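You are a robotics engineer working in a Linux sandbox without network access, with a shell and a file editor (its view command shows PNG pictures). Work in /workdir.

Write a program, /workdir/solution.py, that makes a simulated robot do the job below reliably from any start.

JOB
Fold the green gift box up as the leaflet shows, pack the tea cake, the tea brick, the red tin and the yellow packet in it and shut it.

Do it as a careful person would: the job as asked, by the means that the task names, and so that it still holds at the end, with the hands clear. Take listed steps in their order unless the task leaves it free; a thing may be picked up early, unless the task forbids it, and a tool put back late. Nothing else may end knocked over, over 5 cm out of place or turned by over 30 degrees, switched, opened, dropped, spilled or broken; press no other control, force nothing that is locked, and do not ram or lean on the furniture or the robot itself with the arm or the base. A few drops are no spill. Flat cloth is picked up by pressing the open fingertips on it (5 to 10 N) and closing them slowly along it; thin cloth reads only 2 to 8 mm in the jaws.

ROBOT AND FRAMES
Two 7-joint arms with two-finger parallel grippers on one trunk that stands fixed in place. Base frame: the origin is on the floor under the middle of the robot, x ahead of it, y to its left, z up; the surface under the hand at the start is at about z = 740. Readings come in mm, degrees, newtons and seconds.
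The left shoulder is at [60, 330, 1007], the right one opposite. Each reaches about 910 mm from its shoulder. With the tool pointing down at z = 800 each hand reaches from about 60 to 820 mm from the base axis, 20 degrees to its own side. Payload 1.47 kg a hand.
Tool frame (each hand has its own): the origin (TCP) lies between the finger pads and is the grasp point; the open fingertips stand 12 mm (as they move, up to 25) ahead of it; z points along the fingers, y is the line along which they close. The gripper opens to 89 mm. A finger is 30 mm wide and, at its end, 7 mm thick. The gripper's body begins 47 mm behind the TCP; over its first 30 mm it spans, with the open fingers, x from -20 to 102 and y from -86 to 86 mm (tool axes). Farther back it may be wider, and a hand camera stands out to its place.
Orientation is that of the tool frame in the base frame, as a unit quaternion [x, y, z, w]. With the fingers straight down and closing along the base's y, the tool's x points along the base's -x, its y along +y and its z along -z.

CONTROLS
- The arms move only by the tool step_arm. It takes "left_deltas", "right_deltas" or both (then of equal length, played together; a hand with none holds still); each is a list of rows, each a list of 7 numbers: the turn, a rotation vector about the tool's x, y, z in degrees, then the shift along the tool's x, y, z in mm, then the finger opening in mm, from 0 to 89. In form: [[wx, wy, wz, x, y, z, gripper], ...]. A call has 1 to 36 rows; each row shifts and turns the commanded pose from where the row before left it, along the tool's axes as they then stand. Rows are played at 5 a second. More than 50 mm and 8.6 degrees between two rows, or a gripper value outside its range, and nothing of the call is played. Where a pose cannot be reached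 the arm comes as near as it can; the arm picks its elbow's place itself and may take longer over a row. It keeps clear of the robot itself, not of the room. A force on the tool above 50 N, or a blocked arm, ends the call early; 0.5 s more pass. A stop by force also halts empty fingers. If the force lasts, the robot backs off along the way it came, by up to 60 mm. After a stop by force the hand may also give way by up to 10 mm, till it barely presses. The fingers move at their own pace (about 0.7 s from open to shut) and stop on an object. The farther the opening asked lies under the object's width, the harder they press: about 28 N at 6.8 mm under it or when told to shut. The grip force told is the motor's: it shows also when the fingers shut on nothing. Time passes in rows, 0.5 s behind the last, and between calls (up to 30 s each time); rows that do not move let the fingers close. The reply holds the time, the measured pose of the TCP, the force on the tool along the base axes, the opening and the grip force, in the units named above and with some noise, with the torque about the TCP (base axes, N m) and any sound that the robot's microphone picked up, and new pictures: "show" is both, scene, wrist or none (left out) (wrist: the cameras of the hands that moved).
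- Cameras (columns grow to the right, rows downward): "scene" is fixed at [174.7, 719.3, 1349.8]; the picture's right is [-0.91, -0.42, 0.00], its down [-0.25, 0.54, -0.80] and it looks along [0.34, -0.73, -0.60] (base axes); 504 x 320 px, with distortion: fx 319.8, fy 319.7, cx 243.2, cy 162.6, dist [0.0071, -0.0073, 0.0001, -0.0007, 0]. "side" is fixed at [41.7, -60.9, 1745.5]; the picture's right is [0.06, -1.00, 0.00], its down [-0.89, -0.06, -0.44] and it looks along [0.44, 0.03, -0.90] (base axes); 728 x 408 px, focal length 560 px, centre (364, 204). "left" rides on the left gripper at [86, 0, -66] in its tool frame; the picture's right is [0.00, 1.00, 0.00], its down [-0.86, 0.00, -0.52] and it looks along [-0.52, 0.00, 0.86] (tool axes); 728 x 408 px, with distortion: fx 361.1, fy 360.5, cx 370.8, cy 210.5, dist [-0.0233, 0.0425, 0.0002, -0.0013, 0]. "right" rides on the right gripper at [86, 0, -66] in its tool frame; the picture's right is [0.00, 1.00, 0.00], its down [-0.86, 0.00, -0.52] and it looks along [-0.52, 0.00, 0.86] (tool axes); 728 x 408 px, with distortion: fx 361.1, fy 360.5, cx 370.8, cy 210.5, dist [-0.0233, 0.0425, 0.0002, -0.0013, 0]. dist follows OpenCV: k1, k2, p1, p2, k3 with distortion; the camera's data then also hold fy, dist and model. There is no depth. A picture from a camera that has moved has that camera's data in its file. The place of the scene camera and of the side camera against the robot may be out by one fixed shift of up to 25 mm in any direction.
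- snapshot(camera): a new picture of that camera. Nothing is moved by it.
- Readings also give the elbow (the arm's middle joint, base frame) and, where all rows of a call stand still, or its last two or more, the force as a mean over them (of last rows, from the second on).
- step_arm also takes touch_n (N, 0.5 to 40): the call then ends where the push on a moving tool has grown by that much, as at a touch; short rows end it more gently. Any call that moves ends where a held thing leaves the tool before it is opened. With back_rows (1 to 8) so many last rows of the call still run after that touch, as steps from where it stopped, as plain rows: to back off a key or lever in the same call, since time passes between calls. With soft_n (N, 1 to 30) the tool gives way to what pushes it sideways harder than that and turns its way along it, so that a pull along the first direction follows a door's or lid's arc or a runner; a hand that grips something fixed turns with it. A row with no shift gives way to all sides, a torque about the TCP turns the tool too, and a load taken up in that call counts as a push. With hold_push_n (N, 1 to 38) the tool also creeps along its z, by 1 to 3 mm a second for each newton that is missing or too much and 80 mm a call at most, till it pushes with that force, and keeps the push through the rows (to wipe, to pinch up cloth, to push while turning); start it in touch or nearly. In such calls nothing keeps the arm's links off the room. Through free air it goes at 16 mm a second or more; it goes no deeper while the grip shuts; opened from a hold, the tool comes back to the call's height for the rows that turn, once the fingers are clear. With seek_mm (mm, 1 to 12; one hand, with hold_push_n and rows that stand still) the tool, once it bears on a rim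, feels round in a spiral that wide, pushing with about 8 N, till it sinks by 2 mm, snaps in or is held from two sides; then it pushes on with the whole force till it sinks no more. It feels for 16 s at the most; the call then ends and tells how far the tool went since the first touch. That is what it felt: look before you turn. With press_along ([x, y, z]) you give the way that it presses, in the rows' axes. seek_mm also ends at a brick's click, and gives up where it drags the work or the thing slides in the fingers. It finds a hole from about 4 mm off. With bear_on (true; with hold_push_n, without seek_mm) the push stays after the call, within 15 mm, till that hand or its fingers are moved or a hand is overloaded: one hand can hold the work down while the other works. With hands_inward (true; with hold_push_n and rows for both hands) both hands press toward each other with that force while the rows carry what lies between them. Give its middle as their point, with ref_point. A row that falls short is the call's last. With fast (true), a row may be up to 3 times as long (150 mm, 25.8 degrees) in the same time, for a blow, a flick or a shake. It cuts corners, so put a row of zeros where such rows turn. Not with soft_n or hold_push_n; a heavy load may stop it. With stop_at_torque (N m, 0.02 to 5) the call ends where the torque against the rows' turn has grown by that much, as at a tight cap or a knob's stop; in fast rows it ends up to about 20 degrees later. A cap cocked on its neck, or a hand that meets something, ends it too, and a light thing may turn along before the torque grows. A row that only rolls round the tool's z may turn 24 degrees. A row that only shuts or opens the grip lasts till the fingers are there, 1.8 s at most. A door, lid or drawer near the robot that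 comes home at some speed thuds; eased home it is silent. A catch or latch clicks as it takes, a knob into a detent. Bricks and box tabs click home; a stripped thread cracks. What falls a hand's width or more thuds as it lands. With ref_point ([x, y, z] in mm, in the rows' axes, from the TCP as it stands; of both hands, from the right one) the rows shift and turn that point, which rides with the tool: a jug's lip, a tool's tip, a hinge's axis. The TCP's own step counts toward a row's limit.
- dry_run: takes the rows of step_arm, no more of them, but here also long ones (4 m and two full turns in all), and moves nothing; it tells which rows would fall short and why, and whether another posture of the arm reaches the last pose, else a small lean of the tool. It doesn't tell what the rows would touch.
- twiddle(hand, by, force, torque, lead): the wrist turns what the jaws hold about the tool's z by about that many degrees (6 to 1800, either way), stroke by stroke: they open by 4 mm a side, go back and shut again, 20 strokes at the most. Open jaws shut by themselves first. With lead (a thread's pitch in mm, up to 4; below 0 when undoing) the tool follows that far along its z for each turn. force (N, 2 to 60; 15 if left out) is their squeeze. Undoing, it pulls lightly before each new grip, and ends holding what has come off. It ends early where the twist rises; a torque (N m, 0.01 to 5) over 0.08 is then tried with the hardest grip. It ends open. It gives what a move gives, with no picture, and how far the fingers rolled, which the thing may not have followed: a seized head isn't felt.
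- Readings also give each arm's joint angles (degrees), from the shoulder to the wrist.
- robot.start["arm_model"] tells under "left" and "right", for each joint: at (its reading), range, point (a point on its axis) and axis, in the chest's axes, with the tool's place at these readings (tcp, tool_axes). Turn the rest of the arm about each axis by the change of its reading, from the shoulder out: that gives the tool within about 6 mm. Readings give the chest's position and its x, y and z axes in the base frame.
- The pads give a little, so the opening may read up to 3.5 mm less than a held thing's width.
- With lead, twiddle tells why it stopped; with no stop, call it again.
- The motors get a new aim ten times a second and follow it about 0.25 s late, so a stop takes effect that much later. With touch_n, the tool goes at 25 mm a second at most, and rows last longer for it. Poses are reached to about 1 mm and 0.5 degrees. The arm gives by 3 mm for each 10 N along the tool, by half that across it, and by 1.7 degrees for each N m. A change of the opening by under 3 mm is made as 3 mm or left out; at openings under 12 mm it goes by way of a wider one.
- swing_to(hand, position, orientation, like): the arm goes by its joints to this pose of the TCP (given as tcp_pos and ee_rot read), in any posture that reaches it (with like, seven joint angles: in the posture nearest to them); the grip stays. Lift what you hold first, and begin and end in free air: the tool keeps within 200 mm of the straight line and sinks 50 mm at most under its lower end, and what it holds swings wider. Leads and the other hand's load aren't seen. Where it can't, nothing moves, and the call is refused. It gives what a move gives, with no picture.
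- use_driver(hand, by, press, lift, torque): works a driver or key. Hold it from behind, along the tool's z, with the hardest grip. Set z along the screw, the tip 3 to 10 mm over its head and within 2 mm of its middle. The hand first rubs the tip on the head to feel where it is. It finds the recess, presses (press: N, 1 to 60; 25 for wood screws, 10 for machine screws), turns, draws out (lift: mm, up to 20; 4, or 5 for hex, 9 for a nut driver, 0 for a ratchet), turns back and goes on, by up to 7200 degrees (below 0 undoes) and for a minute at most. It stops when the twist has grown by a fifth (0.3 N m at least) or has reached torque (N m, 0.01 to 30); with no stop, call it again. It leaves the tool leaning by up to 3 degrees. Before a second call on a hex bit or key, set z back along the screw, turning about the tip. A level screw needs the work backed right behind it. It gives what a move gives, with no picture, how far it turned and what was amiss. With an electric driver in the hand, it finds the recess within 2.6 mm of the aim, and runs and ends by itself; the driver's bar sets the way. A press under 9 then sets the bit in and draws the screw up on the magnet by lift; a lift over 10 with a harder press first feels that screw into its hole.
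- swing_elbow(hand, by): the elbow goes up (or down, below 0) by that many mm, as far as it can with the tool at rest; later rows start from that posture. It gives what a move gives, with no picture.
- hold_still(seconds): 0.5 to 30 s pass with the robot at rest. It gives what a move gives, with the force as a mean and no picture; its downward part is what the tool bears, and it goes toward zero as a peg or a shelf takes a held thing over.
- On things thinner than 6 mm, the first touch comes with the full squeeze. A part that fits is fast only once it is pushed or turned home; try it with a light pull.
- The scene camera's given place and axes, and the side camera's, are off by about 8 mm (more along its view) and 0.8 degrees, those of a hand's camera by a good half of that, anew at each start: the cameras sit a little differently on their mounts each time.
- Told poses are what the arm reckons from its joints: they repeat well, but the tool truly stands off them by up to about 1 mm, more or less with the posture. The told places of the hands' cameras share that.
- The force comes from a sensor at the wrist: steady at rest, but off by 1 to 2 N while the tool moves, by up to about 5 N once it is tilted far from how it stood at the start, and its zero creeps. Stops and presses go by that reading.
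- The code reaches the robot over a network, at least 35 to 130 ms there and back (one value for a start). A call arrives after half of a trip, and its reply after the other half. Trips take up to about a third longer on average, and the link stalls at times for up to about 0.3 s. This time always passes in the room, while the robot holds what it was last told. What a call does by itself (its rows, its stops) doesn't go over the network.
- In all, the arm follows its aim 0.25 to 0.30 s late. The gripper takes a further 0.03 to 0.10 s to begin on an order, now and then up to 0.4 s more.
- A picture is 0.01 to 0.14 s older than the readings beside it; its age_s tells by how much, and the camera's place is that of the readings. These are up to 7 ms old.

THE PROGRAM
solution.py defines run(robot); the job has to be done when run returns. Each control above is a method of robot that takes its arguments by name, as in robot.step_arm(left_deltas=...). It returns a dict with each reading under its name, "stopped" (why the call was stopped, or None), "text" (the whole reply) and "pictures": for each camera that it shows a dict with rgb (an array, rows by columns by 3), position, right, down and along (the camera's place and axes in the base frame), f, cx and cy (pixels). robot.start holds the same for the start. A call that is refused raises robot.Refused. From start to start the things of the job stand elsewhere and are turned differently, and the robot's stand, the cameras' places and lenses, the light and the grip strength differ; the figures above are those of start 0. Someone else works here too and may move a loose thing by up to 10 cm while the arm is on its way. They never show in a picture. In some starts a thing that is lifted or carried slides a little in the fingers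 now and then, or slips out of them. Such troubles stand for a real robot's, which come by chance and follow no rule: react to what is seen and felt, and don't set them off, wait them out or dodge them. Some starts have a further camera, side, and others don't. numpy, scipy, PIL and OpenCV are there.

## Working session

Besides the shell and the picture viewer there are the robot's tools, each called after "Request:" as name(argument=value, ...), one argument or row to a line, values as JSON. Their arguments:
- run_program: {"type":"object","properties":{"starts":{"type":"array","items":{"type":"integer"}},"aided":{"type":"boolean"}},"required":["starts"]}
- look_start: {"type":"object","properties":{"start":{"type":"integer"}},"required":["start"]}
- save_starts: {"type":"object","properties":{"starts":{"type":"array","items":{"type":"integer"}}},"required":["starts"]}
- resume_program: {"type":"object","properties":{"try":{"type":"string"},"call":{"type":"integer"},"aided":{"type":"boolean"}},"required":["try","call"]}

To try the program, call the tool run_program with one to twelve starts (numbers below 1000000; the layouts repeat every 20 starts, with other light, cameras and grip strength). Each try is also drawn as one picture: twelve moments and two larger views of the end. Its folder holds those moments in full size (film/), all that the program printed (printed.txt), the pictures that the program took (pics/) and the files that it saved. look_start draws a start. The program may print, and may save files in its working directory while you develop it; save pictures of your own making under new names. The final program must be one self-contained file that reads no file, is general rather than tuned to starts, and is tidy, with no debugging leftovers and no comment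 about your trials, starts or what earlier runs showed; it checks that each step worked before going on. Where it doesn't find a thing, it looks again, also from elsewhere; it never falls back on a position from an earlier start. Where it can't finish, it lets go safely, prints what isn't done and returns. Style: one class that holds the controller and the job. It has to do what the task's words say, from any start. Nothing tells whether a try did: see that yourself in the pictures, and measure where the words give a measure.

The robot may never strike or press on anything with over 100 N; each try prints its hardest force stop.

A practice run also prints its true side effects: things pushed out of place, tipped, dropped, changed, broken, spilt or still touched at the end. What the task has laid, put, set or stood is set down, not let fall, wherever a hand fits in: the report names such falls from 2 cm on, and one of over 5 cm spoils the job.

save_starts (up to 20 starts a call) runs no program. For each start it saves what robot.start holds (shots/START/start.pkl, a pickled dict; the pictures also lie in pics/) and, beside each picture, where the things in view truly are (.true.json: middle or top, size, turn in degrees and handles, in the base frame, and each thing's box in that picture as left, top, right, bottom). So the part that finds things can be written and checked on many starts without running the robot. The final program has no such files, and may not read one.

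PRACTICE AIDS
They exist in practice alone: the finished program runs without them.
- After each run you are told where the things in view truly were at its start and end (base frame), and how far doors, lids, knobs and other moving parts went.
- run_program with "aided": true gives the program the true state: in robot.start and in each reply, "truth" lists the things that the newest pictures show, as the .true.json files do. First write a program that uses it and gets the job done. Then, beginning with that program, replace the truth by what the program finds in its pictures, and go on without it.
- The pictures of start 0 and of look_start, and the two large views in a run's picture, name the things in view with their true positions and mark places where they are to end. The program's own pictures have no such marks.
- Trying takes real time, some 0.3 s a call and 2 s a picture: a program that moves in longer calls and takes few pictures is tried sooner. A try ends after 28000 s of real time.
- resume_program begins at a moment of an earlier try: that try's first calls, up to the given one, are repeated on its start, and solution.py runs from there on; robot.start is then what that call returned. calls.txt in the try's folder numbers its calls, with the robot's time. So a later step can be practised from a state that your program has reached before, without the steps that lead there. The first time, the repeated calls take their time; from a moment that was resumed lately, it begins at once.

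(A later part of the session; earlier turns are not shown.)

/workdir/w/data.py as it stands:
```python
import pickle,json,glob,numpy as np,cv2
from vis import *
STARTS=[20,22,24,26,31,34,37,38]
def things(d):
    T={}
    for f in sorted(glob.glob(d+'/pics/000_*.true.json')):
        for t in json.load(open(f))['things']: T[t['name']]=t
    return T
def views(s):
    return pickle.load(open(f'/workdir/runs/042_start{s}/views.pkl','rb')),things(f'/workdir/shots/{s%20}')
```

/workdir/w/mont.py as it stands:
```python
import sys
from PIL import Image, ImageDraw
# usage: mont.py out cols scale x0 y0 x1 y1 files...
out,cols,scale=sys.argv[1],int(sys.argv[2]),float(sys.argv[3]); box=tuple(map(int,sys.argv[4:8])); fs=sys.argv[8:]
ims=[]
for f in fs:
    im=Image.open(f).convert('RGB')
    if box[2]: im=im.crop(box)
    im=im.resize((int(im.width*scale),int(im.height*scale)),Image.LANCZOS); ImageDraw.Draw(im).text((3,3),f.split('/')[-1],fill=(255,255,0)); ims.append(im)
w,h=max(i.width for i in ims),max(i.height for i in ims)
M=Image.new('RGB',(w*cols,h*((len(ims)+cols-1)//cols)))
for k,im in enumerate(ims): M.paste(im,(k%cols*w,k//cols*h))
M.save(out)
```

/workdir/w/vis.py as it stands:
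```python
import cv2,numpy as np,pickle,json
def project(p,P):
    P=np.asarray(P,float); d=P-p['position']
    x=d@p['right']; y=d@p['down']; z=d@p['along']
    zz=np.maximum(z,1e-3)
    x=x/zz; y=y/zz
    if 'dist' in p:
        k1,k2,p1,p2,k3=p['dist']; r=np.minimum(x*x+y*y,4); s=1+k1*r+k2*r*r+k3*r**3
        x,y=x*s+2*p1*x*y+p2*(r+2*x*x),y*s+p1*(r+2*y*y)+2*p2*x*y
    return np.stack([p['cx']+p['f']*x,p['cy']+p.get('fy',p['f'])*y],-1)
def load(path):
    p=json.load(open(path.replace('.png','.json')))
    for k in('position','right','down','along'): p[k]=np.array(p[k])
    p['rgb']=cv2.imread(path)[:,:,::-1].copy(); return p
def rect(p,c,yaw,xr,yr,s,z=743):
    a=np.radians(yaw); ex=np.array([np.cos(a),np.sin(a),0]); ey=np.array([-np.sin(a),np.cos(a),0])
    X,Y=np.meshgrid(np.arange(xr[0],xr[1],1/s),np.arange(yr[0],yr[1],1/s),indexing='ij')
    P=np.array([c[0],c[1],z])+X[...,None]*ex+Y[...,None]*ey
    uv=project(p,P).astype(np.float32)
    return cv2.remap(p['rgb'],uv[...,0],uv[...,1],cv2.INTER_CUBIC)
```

View /workdir/w/a.png

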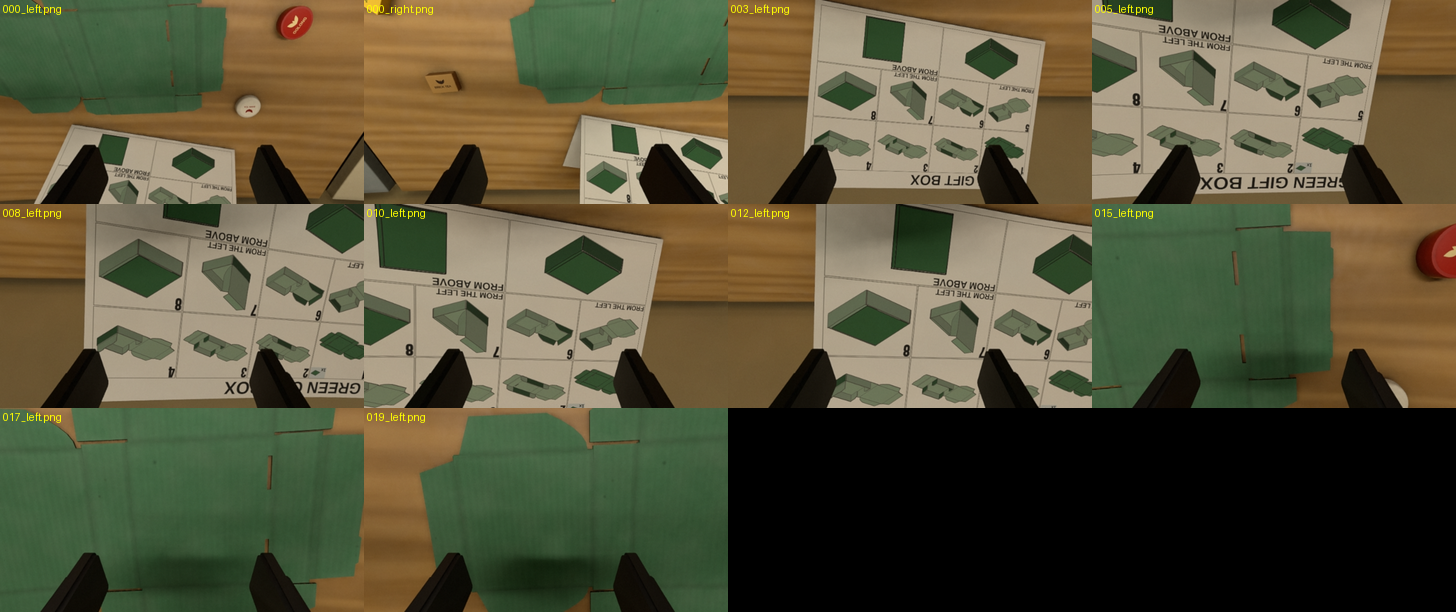

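```bash
cd /workdir && python3 -c "
from PIL import Image
a=Image.open('runs/002_start0/pics/008_left.png').rotate(180).crop((0,0,580,300)).resize((1450,750),Image.LANCZOS)
b=Image.open('runs/002_start0/pics/005_left.png').rotate(180).crop((130,0,710,300)).resize((1450,750),Image.LANCZOS)
M=Image.new('RGB',(1450,1500)); M.paste(b,(0,0)); M.paste(a,(0,750)); M.resize((1160,1200)).save('w/a.png')"
```

```text
(no output)
```

View /workdir/w/a.png

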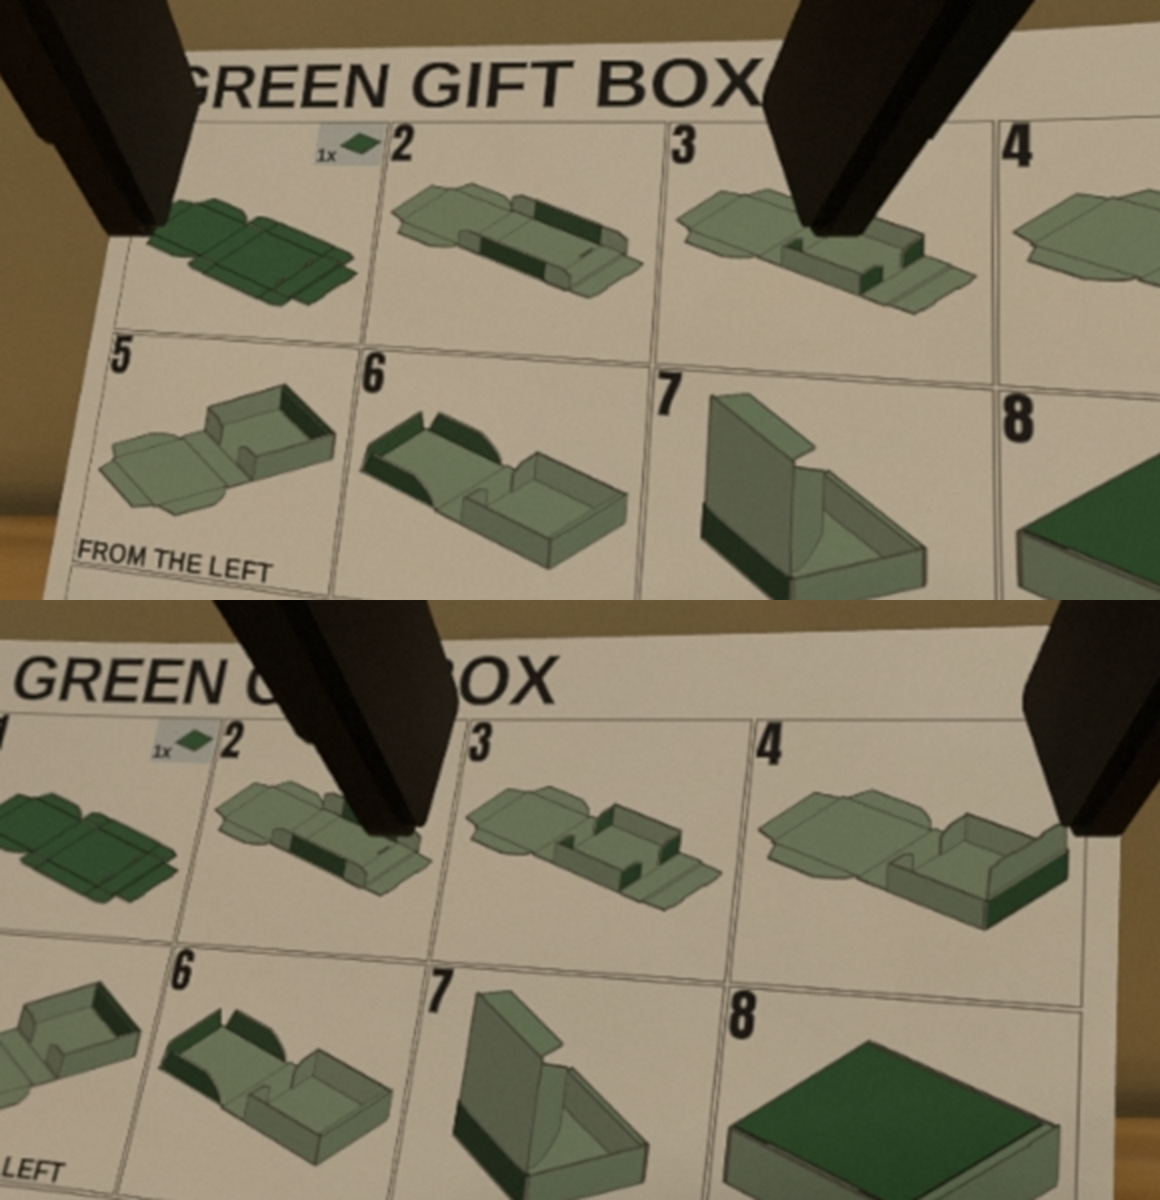

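```bash
cd /workdir && for r in 039 040 041; do echo "== $r"; cut -c1-210 runs/${r}_start0/printed.txt | head -32; done; cat w/fake.py w/r1.py
```

```text
== 039
SEE  FLAP=81.9 FW=89.5 IW=99.4 LFE=89.6 LS=88.7 LW=84.6 RFE=89.6 RW=80.4 WT=79.6 box=(440.0, 83.0, 742.0, -176.0, 0)
plan left 25 True 0
grip 55.6 18.3
weight [-0.3  0.  -0.4]
down [-36.2 -26.5   7.2] [-0.5 -0.1 -0.2]
plan right 24 True 0
grip 42.0 16.5
weight [-0.1  0.2  0. ]
down [ 38.9 -26.7   7.4] [-0.5  0.  -0.3]
plan left 24 True 4
grip 52.4 18.0
weight [ 0.1  0.1 -0.5]
down [34.6 35.3  5.5] [-0.1  0.1 -0.5]
plan right 24 True 3
grip 49.6 16.0
weight [0.2 0.2 0.3]
down [-35.9  35.7   7.9] [0.1 0.6 0.5]
SEE  FLAP=81.9 FW=89.5 IW=99.4 LFE=89.6 LS=88.7 LW=84.6 RFE=89.6 RW=80.4 WT=79.6 box=(440.0, 83.0, 741.0, -176.0, 0)
[-35.9 -26.6  13. ] 90.0
[ 38.2 -26.7  12. ] 90.0
[34.6 35.7 13. ] 1.0
[-36.6  35.6  13. ] 180.0
pair -11 ('left', 24, 24, -8, (0, 0))
Traceback (most recent call last):
  File "solution.py", line 659, in run
    b.raise_lid()
    ~~~~~~~~~~~^^
  File "solution.py", line 629, in raise_lid
== 040
SEE  FLAP=81.9 FW=89.5 IW=99.4 LS=88.7 LW=84.6 RS=88.7 RW=80.4 WT=79.6 box=(440.0, 83.0, 741.0, -176.0, 0)
pair 29 ('left', 23, 24, 82, (4, 0))
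pinch r [  0.2 284.3  20. ] F[0.2 1.6 0.3] g2.8 l [-45.2 -78.4  32.5] F[ 0.4 -1.1  0.2] g9.6 LID=0 FLAP=82 RW=80 LW=85 LBE=82 box 440 83 741 -176 0
lift r [  0.7 173.4 178.2] F[0.2 1.3 0. ] g2.8 l [-44.6 -78.1  32.8] F[ 0.2 -1.   0.7] g9.6 LID=42 FLAP=59 RW=80 LW=85 LBE=82 box 440 83 742 -176 0 heard: click, click
free r [  0.7 235.  162.8] F[0.1 0.3 0.2] g40.0 l [-44.4 -78.1  32.4] F[-0.1  0.2 -0.1] g9.6 LID=18 FLAP=72 RW=80 LW=85 LBE=82 box 440 83 741 -176 0
push r [  0.5 272.5  50.6] F[0.2 0.1 0.2] g0.0 l [-44.4 -78.   32.4] F[ 0.2 -0.  -0.1] g9.6 LID=18 FLAP=72 RW=80 LW=85 LBE=82 box 440 83 741 -176 0
push r [  0.8 252.1  92.4] F[ 0.1  0.9 -0.2] g0.0 l [-44.4 -78.2  32.4] F[ 0.2 -0.6  0.2] g9.6 LID=26 FLAP=72 RW=80 LW=85 box 440 83 741 -176 0
push r [  0.4 208.4 139. ] F[-0.2  0.7  0.4] g0.0 l [-44.4 -78.2  32.4] F[ 1.  -1.4  1.2] g9.6 LID=38 FLAP=72 RW=80 LW=85 LBE=82 box 440 83 742 -176 0
push r [  0.6 150.8 167.9] F[ 0.1  0.8 -0.3] g0.0 l [-44.4 -78.1  32.4] F[ 0.3 -0.6 -0.1] g9.6 LID=54 FLAP=72 RW=80 LW=84 LBE=82 box 440 83 742 -176 0
push r [  1.2  89.5 181.4] F[ 0.1 -0.   0.1] g0.0 l [-44.3 -78.   32.4] F[ 0.4 -0.5 -0.1] g9.6 LID=20 LW=84 RBE=82 LBE=82 box 440 83 741 -176 0
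push r [  0.6  31.1 172.6] F[-0.5  0.3 -0.2] g0.0 l [-44.4 -78.   32.4] F[ 0.2 -0.   0.1] g9.6 BW=6 LID=20 RBE=82 LBE=82 box 440 83 741 -176 0
== 041
SEE  FLAP=81.9 FW=89.5 IW=99.4 LS=88.7 LW=84.6 RS=88.7 RW=80.4 WT=79.6 box=(440.0, 83.0, 742.0, -176.0, 0)
pair 29 ('right', 24, 24, 88, (2, 0))
holding r [  1.4 233.6   9.5] F[ 0.4  0.8 17.4] g61.6 box 440 83 742 -176 0
over l [61.4 50.2 19.4] F[-0.4  0.7 -0.2] g0.0 RBE=163 box 440 83 742 -176 0
open l [ 55.4 101.4  75.5] F[-0.2  0.1 -0.3] g0.0 RBE=97 box 440 83 742 -176 0
over l [-61.8  50.8  21.1] F[0.9 0.6 0. ] g0.0 LBE=164 box 440 83 742 -176 0
open l [-55.8 101.2  75.9] F[-0.2  0.1 -0.1] g0.0 LBE=97 box 440 83 742 -176 0
SEE  FLAP=81.9 FW=89.5 IW=99.4 LS=88.7 LW=84.6 RS=88.7 RW=80.4 WT=79.6 box=(440.0, 83.0, 742.0, -176.0, 0)
pair 31 ('left', 25, 24, 107, (0, 1))
pinch r [-82.8 213.   19.1] F[-1.   0.8  0.1] g3.2 l [  1.  -85.5  48. ] F[ 1.6 -0.6 17.6] g36.8 BW=-0 LID=0 FLAP=82 LW=90 LBE=97 box 441 83 742 -176 0
lift r [-82.9 134.1 124.9] F[-0.2  2.6  0.8] g3.2 l [  0.8 -86.4  47.7] F[ 1.7 -1.2 17.9] g37.2 BW=55 LID=4 FLAP=82 LW=90 LBE=97 box 441 83 742 -176 1
free r [-83.2 188.9 137.9] F[ 0.4 -0.3 -0.2] g30.0 l [  0.7 -86.4  47.7] F[ 1.1 -1.5 17.1] g36.8 LID=-1 FLAP=82 LW=85 RBE=97 LBE=97 box 441 84 741 -176 0
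plan right 24 False 0
posture right [ 11.6  -0.2 -11.4   0.1  -0.2  -0.3   0.3]
push r [ -0.2 270.9  59.4] F[0.1 1.6 0.3] g36.0 LID=1 FLAP=82 RW=80 LW=85 RBE=97 box 442 85 741 -175 0
push r [ -0.6 237.4 108.6] F[0.1 0.7 0.2] g36.0 LID=4 FLAP=82 RW=80 LW=85 RBE=97 box 442 85 742 -175 0
push r [ -0.3 194.6 142.2] F[-0.1  0.7 -0.5] g36.0 BW=50 LID=8 FLAP=82 RW=80 LW=85 box 442 85 742 -175 1
push r [ -0.3 137.5 160.1] F[ 0.2  0.8 -0.1] g36.0 BW=68 LID=10 FLAP=82 RW=80 LW=85 box 442 85 742 -175 0
push r [ -0.8  83.7 157.2] F[-0.1  0.5  0.3] g36.0 BW=87 LID=10 FLAP=82 RW=80 LW=85 box 442 85 742 -175 0
push r [ -0.5  48.4 144.3] F[-1.1  1.5  0.8] g36.0 BW=91 LID=23 FLAP=82 RW=80 LW=85 box 442 85 742 -175 0
push r [ -0.3  22.7 129.6] F[0.7 1.8 0.6] g36.0 BW=91 LID=38 FLAP=82 RW=80 LW=85 box 442 85 742 -175 0
push r [ -0.5   3.2 113.1] F[-0.3  1.9  0.5] g36.0 BW=91 LID=51 FLAP=82 RW=86 LW=86 RBE=97 box 442 85 742 -175 0
push r [-0.1 -9.4 95.4] F[-0.1  1.8  1.3] g36.0 BW=91 LID=63 FLAP=82 RW=87 LW=87 box 442 85 741 -175 0
tuck r [ -0.4 -10.2  94.2] F[2.2 3.9 4.4] g36.4 l [  0.2 -86.7  48.6] F[ 1.5 -3.9 17.3] g37.2 BW=91 LID=64 FLAP=87 RW=87 LW=87 box 442 85 741 -175 0
tuck r [ -0.9 -12.9  88.7] F[-1.   2.3  2.4] g36.0 l [  0.2 -86.8  50. ] F[ 0.2 -5.1 17.3] g37.2 BW=91 LID=68 FLAP=99 RW=87 LW=87 box 442 85 741 -175 0
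tuck r [ -0.3 -15.1  83.4] F[-1.   2.3  2.4] g36.0 l [  0.1 -86.8  50. ] F[ 0.9 -6.3 18.9] g37.6 BW=91 LID=72 FLAP=102 RW=87 LW=87 box 442 85 741 -176 0
tuck r [ -0.1 -17.4  77.1] F[0.7 1.7 1.6] g36.0 l [  0.  -86.7  49.9] F[ 0.5 -6.1 18.7] g37.6 BW=91 LID=76 FLAP=102 RW=87 LW=87 box 442 85 741 -176 0
tuck r [ -0.7 -18.2  74.5] F[2.  3.5 7. ] g36.4 l [  0.1 -86.7  49.8] F[ 0.5 -6.3 18.7] g37.6 BW=91 LID=78 FLAP=102 RW=87 LW=87 box 442 85 741 -176 0
off r [ -0.2 -19.   71. ] F[-0.3  0.2  1. ] g36.0 BW=91 LID=80 FLAP=96 RW=87 LW=87 box 442 85 741 -176 0
press r [ -0.7 -20.3  65. ] F[-0.2 -0.4  1.3] g36.0 BW=91 LID=84 FLAP=95 RW=88 LW=88 box 442 85 741 -176 0
press r [ -0.4 -21.3  58.6] F[-0.3  0.8  0.7] g36.0 BW=91 LID=89 FLAP=92 RW=88 LW=88 box 442 86 741 -176 0
press r [ -0.4 -21.4  56.9] F[0.3 1.3 3.3] g36.0 BW=91 LID=90 FLAP=91 RW=88 LW=88 box 442 86 741 -176 0
import numpy as np,pickle,json,sys
from scipy.spatial.transform import Rotation
class Fake:
    class Refused(Exception): pass
    def __init__(s,S,start):
        s.S=S; s.start=pickle.load(open(f'/workdir/shots/{start}/start.pkl','rb'))
        s.start['truth']=json.load(open(f'/workdir/shots/{start}/pics/000_side.true.json'))['things']
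        s.k=S.GiftBoxJob(s); s.q={h:s.k.joints(h) for h in S.HANDS}; s.g={h:89. for h in S.HANDS}; s.t=0; s.log=[]; s.text=''
        s.cmd={h:s.k.measured(h) for h in S.HANDS}; s.issues=[]; s.watch=None
    def reply(s):
        o=dict(s.start); o['text']=s.text; o['stopped']=None; o['time_s']=s.t
        for h in s.q:
            t,a,_,_=s.k.forward(h,s.q[h][None]); o[h+'_tcp_pos']=t[0].tolist(); o[h+'_ee_rot']=Rotation.from_matrix(a[0]).as_quat().tolist()
            o[h+'_joint angles']=s.q[h].tolist(); o[h+'_gripper_width']=s.g[h]
        return o
    def note(s,kind):
        if s.watch: s.watch(s,kind)
    def step_arm(s,left_deltas=None,right_deltas=None,**k):
        D={h:d for h,d in (('left',left_deltas),('right',right_deltas)) if d}
        for i in range(len(next(iter(D.values())))):
            for h,d in D.items():
                r=np.array(d[i]); p,a=s.cmd[h]; s.cmd[h]=p+a@r[3:6],a@Rotation.from_rotvec(r[:3],degrees=True).as_matrix(); s.g[h]=r[6]
                q,miss=s.k.solve(h,s.q[h][None],*s.cmd[h],4); s.q[h]=q[0]
                lo,hi=s.k.chain[h]['range'].T
                if miss[0]>2 or (q[0]<lo).any() or (q[0]>hi).any(): s.issues.append(('reach',h,round(float(miss[0])),q[0].round()))
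            s.t+=.2; s.note('row')
        s.t+=.6
        return s.reply()
    def swing_to(s,hand,position,orientation,like):
        s.cmd[hand]=np.array(position),Rotation.from_quat(orientation).as_matrix()
        q,miss=s.k.solve(hand,np.array(like)[None],*s.cmd[hand],6)
        q0=s.q[hand]
        for u in np.linspace(0,1,10)[1:]: s.q[hand]=q0+(q[0]-q0)*u; s.note('swing')
        s.t+=3; return s.reply()
    def hold_still(s,seconds): s.t+=seconds; return s.reply()
    def snapshot(s,camera): o=s.reply(); o['pictures']={camera:{}}; return o
import sys; sys.path.insert(0,'/workdir')
import solution as S, fake, time, pickle, numpy as np
from data import things
L=pickle.load(open('leaflets.pkl','rb'))
EDGE=dict(zip(range(20),[225,368,265,260,362,372,225,257,305,345,310,358,300,225,275,346,286,225,298,262]))
out=[]
def log(*a,**k):
    if a[0].startswith('pair'): out.append(a[0][5:]+('(%d,%d,%d;%d%d%d)'%a[1][1:] if a[1] else ''))
    elif a[0]=='plan': out.append('p'+a[2]) if int(a[2])<18 else 0
    elif a[0]=='slide': out.append(str(a[1]).replace(' ',''))
J=S.GiftBoxJob
S.log=log; J.rep=lambda *a:0; S.print=lambda *a,**k:0; J.confirm=lambda *a:0; J.sight=lambda *a:0
J.force=lambda s,h: np.array([0,0,30.])
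def spot(s,tea,*a):
    if tea.name not in s.teas: s.teas[tea.name]=s.known[tea.name]
    return True
J.spot_tea=spot
carry=J.carry
def c2(s,tea,*a):
    s.known=dict(s.teas); w=J.width; J.width=lambda *a: tea.width-1
    if a[-1] is None: out.append(tea.name[-4:]+'>%.0f'%np.linalg.norm(s.to_base(a[0])[:2]-s.teas[tea.name].spot))
    try: carry(s,tea,*a)
    finally: J.width=w
J.carry=c2
def job(i):
    r=fake.Fake(S,i); b=J(r); T=things(f'/workdir/shots/{i}'); t=T['green gift box']; b.expect({'x':t['centre'][0],'y':t['centre'][1],'yaw':t['yaw']}); b.leaflet=S.Match(1,*L[i]); b.table_edge=EDGE[i]
    b.teas={tea.name:S.Match(1,np.array(T[tea.name]['centre'][:2]),T[tea.name]['yaw']) for tea in S.TEAS}
    return r,b
def check(name,r,b):
    steps=[('room',b.make_room),('sides',lambda:[b.raise_flap(f) for f in S.SIDES]),('be',lambda:b.fold_ears(1)),('fe',lambda:b.fold_ears(-1)),('front',b.fold_front),
      ('wings',lambda:[b.raise_flap(f) for f in S.WINGS]),('tuck',lambda:b.raise_flap(S.TUCK)),
      ('pack',lambda:[b.pack(tea) for tea in S.TEAS]),('shut',b.shut)]
    line=[]; t0=time.time()
    for n,f in steps:
        out.clear(); r.issues.clear()
        for h in S.HANDS: b.view(h,b.box_middle())
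        try: f()
        except S.Failure as e: out.append('FAIL')
        o=[x for x in out if not (x[:2].isdigit() and int(x[:2])>=15)]
        if o or r.issues: line.append(n+' '+' '.join(o)+('!%d'%len(r.issues) if r.issues else ''))
    print(name,' | '.join(line),'%.0fs/%.0f'%(time.time()-t0,r.t),flush=True)
if __name__=='__main__':
    for i in map(int,sys.argv[1:]): check(i,*job(i))
```

```bash
cd /workdir && tail -n +32 runs/041_start0/printed.txt | cut -c1-250; cat w/data.py; cat runs/043_start44/pics/308_right.json; ls runs/043_start44/pics/*.png | tail -32 | xargs -n1 basename | tr '\n' ' '
```

```text
press r [ -0.4 -21.4  56.9] F[0.3 1.3 3.3] g36.0 BW=91 LID=90 FLAP=91 RW=88 LW=88 box 442 86 741 -176 0
held r [ -0.4 -21.4  55.6] F[-0.1  0.4  1.3] g36.0 BW=91 LID=91 FLAP=90 RW=88 LW=88 box 442 86 741 -176 0
free r [ -0.7 -20.9  94.6] F[-0.1  0.3 -0.5] g36.0 BW=91 LID=91 FLAP=90 RW=88 LW=88 box 442 86 741 -176 0
SEE  FLAP=89.7 FW=89.4 IW=92.0 LID=90.7 LS=89.4 LW=87.7 RS=89.4 RW=87.7 WT=87.1 box=(442.0, 86.0, 741.0, -176.0, 0)
SEE  FLAP=89.7 FW=89.4 IW=92.0 LID=90.7 LS=89.4 LW=87.7 RS=89.4 RW=87.7 WT=87.1 box=(442.0, 86.0, 741.0, -176.0, 0)
import pickle,json,glob,numpy as np,cv2
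from vis import *
STARTS=[20,22,24,26,31,34,37,38]
def things(d):
    T={}
    for f in sorted(glob.glob(d+'/pics/000_*.true.json')):
        for t in json.load(open(f))['things']: T[t['name']]=t
    return T
def views(s):
    return pickle.load(open(f'/workdir/runs/042_start{s}/views.pkl','rb')),things(f'/workdir/shots/{s%20}')
{"position": [405.2, -303.0, 1130.0], "right": [0.0031, 0.9066, 0.422], "down": [0.8582, -0.219, 0.4642], "along": [0.5133, 0.3608, -0.7788], "f": 361.1, "cx": 370.8, "cy": 210.5, "fy": 360.5, "dist": [-0.0233, 0.0425, 0.0002, -0.0013, 0], "model": "radial", "age_s": 0.029}282_side.png 284_side.png 287_side.png 289_side.png 293_side.png 295_side.png 307_left.png 308_right.png 312_right.png 317_left.png 320_side.png 322_side.png 325_side.png 327_side.png 331_side.png 333_side.png 345_left.png 346_right.png 350_right.png 355_left.png 358_side.png 360_side.png 363_side.png 365_side.png 368_side.png 371_side.png 382_left.png 383_right.png 386_right.png 392_left.png 401_left.png 402_right.png 
```

```bash
cd /workdir && ls runs/043_start44/pics/*.png | head -24 | xargs -n1 basename | tr '\n' ' '; P=runs/043_start44/pics; python3 w/mont.py w/a.png 2 1 0 0 0 0 $(ls $P/*.png | sed -n 13,16p); python3 - <<'E'
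import json,glob
T={}
for f in sorted(glob.glob('/workdir/shots/4/pics/000_*.true.json')):
    for t in json.load(open(f))['things']: T[t['name']]=t
for n in ('yellow packet','tea brick','red tin','tea cake'): print(T[n])
E
```

```text
000_left.png 000_right.png 000_scene.png 000_side.png 006_left.png 007_right.png 011_left.png 015_left.png 020_right.png 024_right.png 040_left.png 041_right.png 045_right.png 058_left.png 065_right.png 082_left.png 083_right.png 087_left.png 093_right.png 096_side.png 098_side.png 103_side.png 116_left.png 117_right.png {'name': 'yellow packet', 'centre': [506.0, -266.0, 750.0], 'size': [50.0, 50.0, 21.0], 'yaw': 138.0, 'tilt': 0, 'foot_top_z': [740.0, 761.0], 'box': [431, 256, 456, 280]}
{'name': 'tea brick', 'centre': [617.0, -397.0, 749.0], 'size': [58.0, 42.0, 19.0], 'yaw': 91.0, 'tilt': 0, 'foot_top_z': [740.0, 759.0], 'box': [495, 250, 525, 277]}
{'name': 'red tin', 'centre': [583.0, 236.0, 750.0], 'size': [53.0, 53.0, 21.0], 'yaw': -89.0, 'tilt': 0, 'foot_top_z': [740.0, 761.0], 'box': [303, 131, 319, 150]}
{'name': 'tea cake', 'centre': [578.0, 425.0, 750.0], 'size': [56.0, 56.0, 20.0], 'yaw': 32.0, 'tilt': 0, 'foot_top_z': [740.0, 760.0]}
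```

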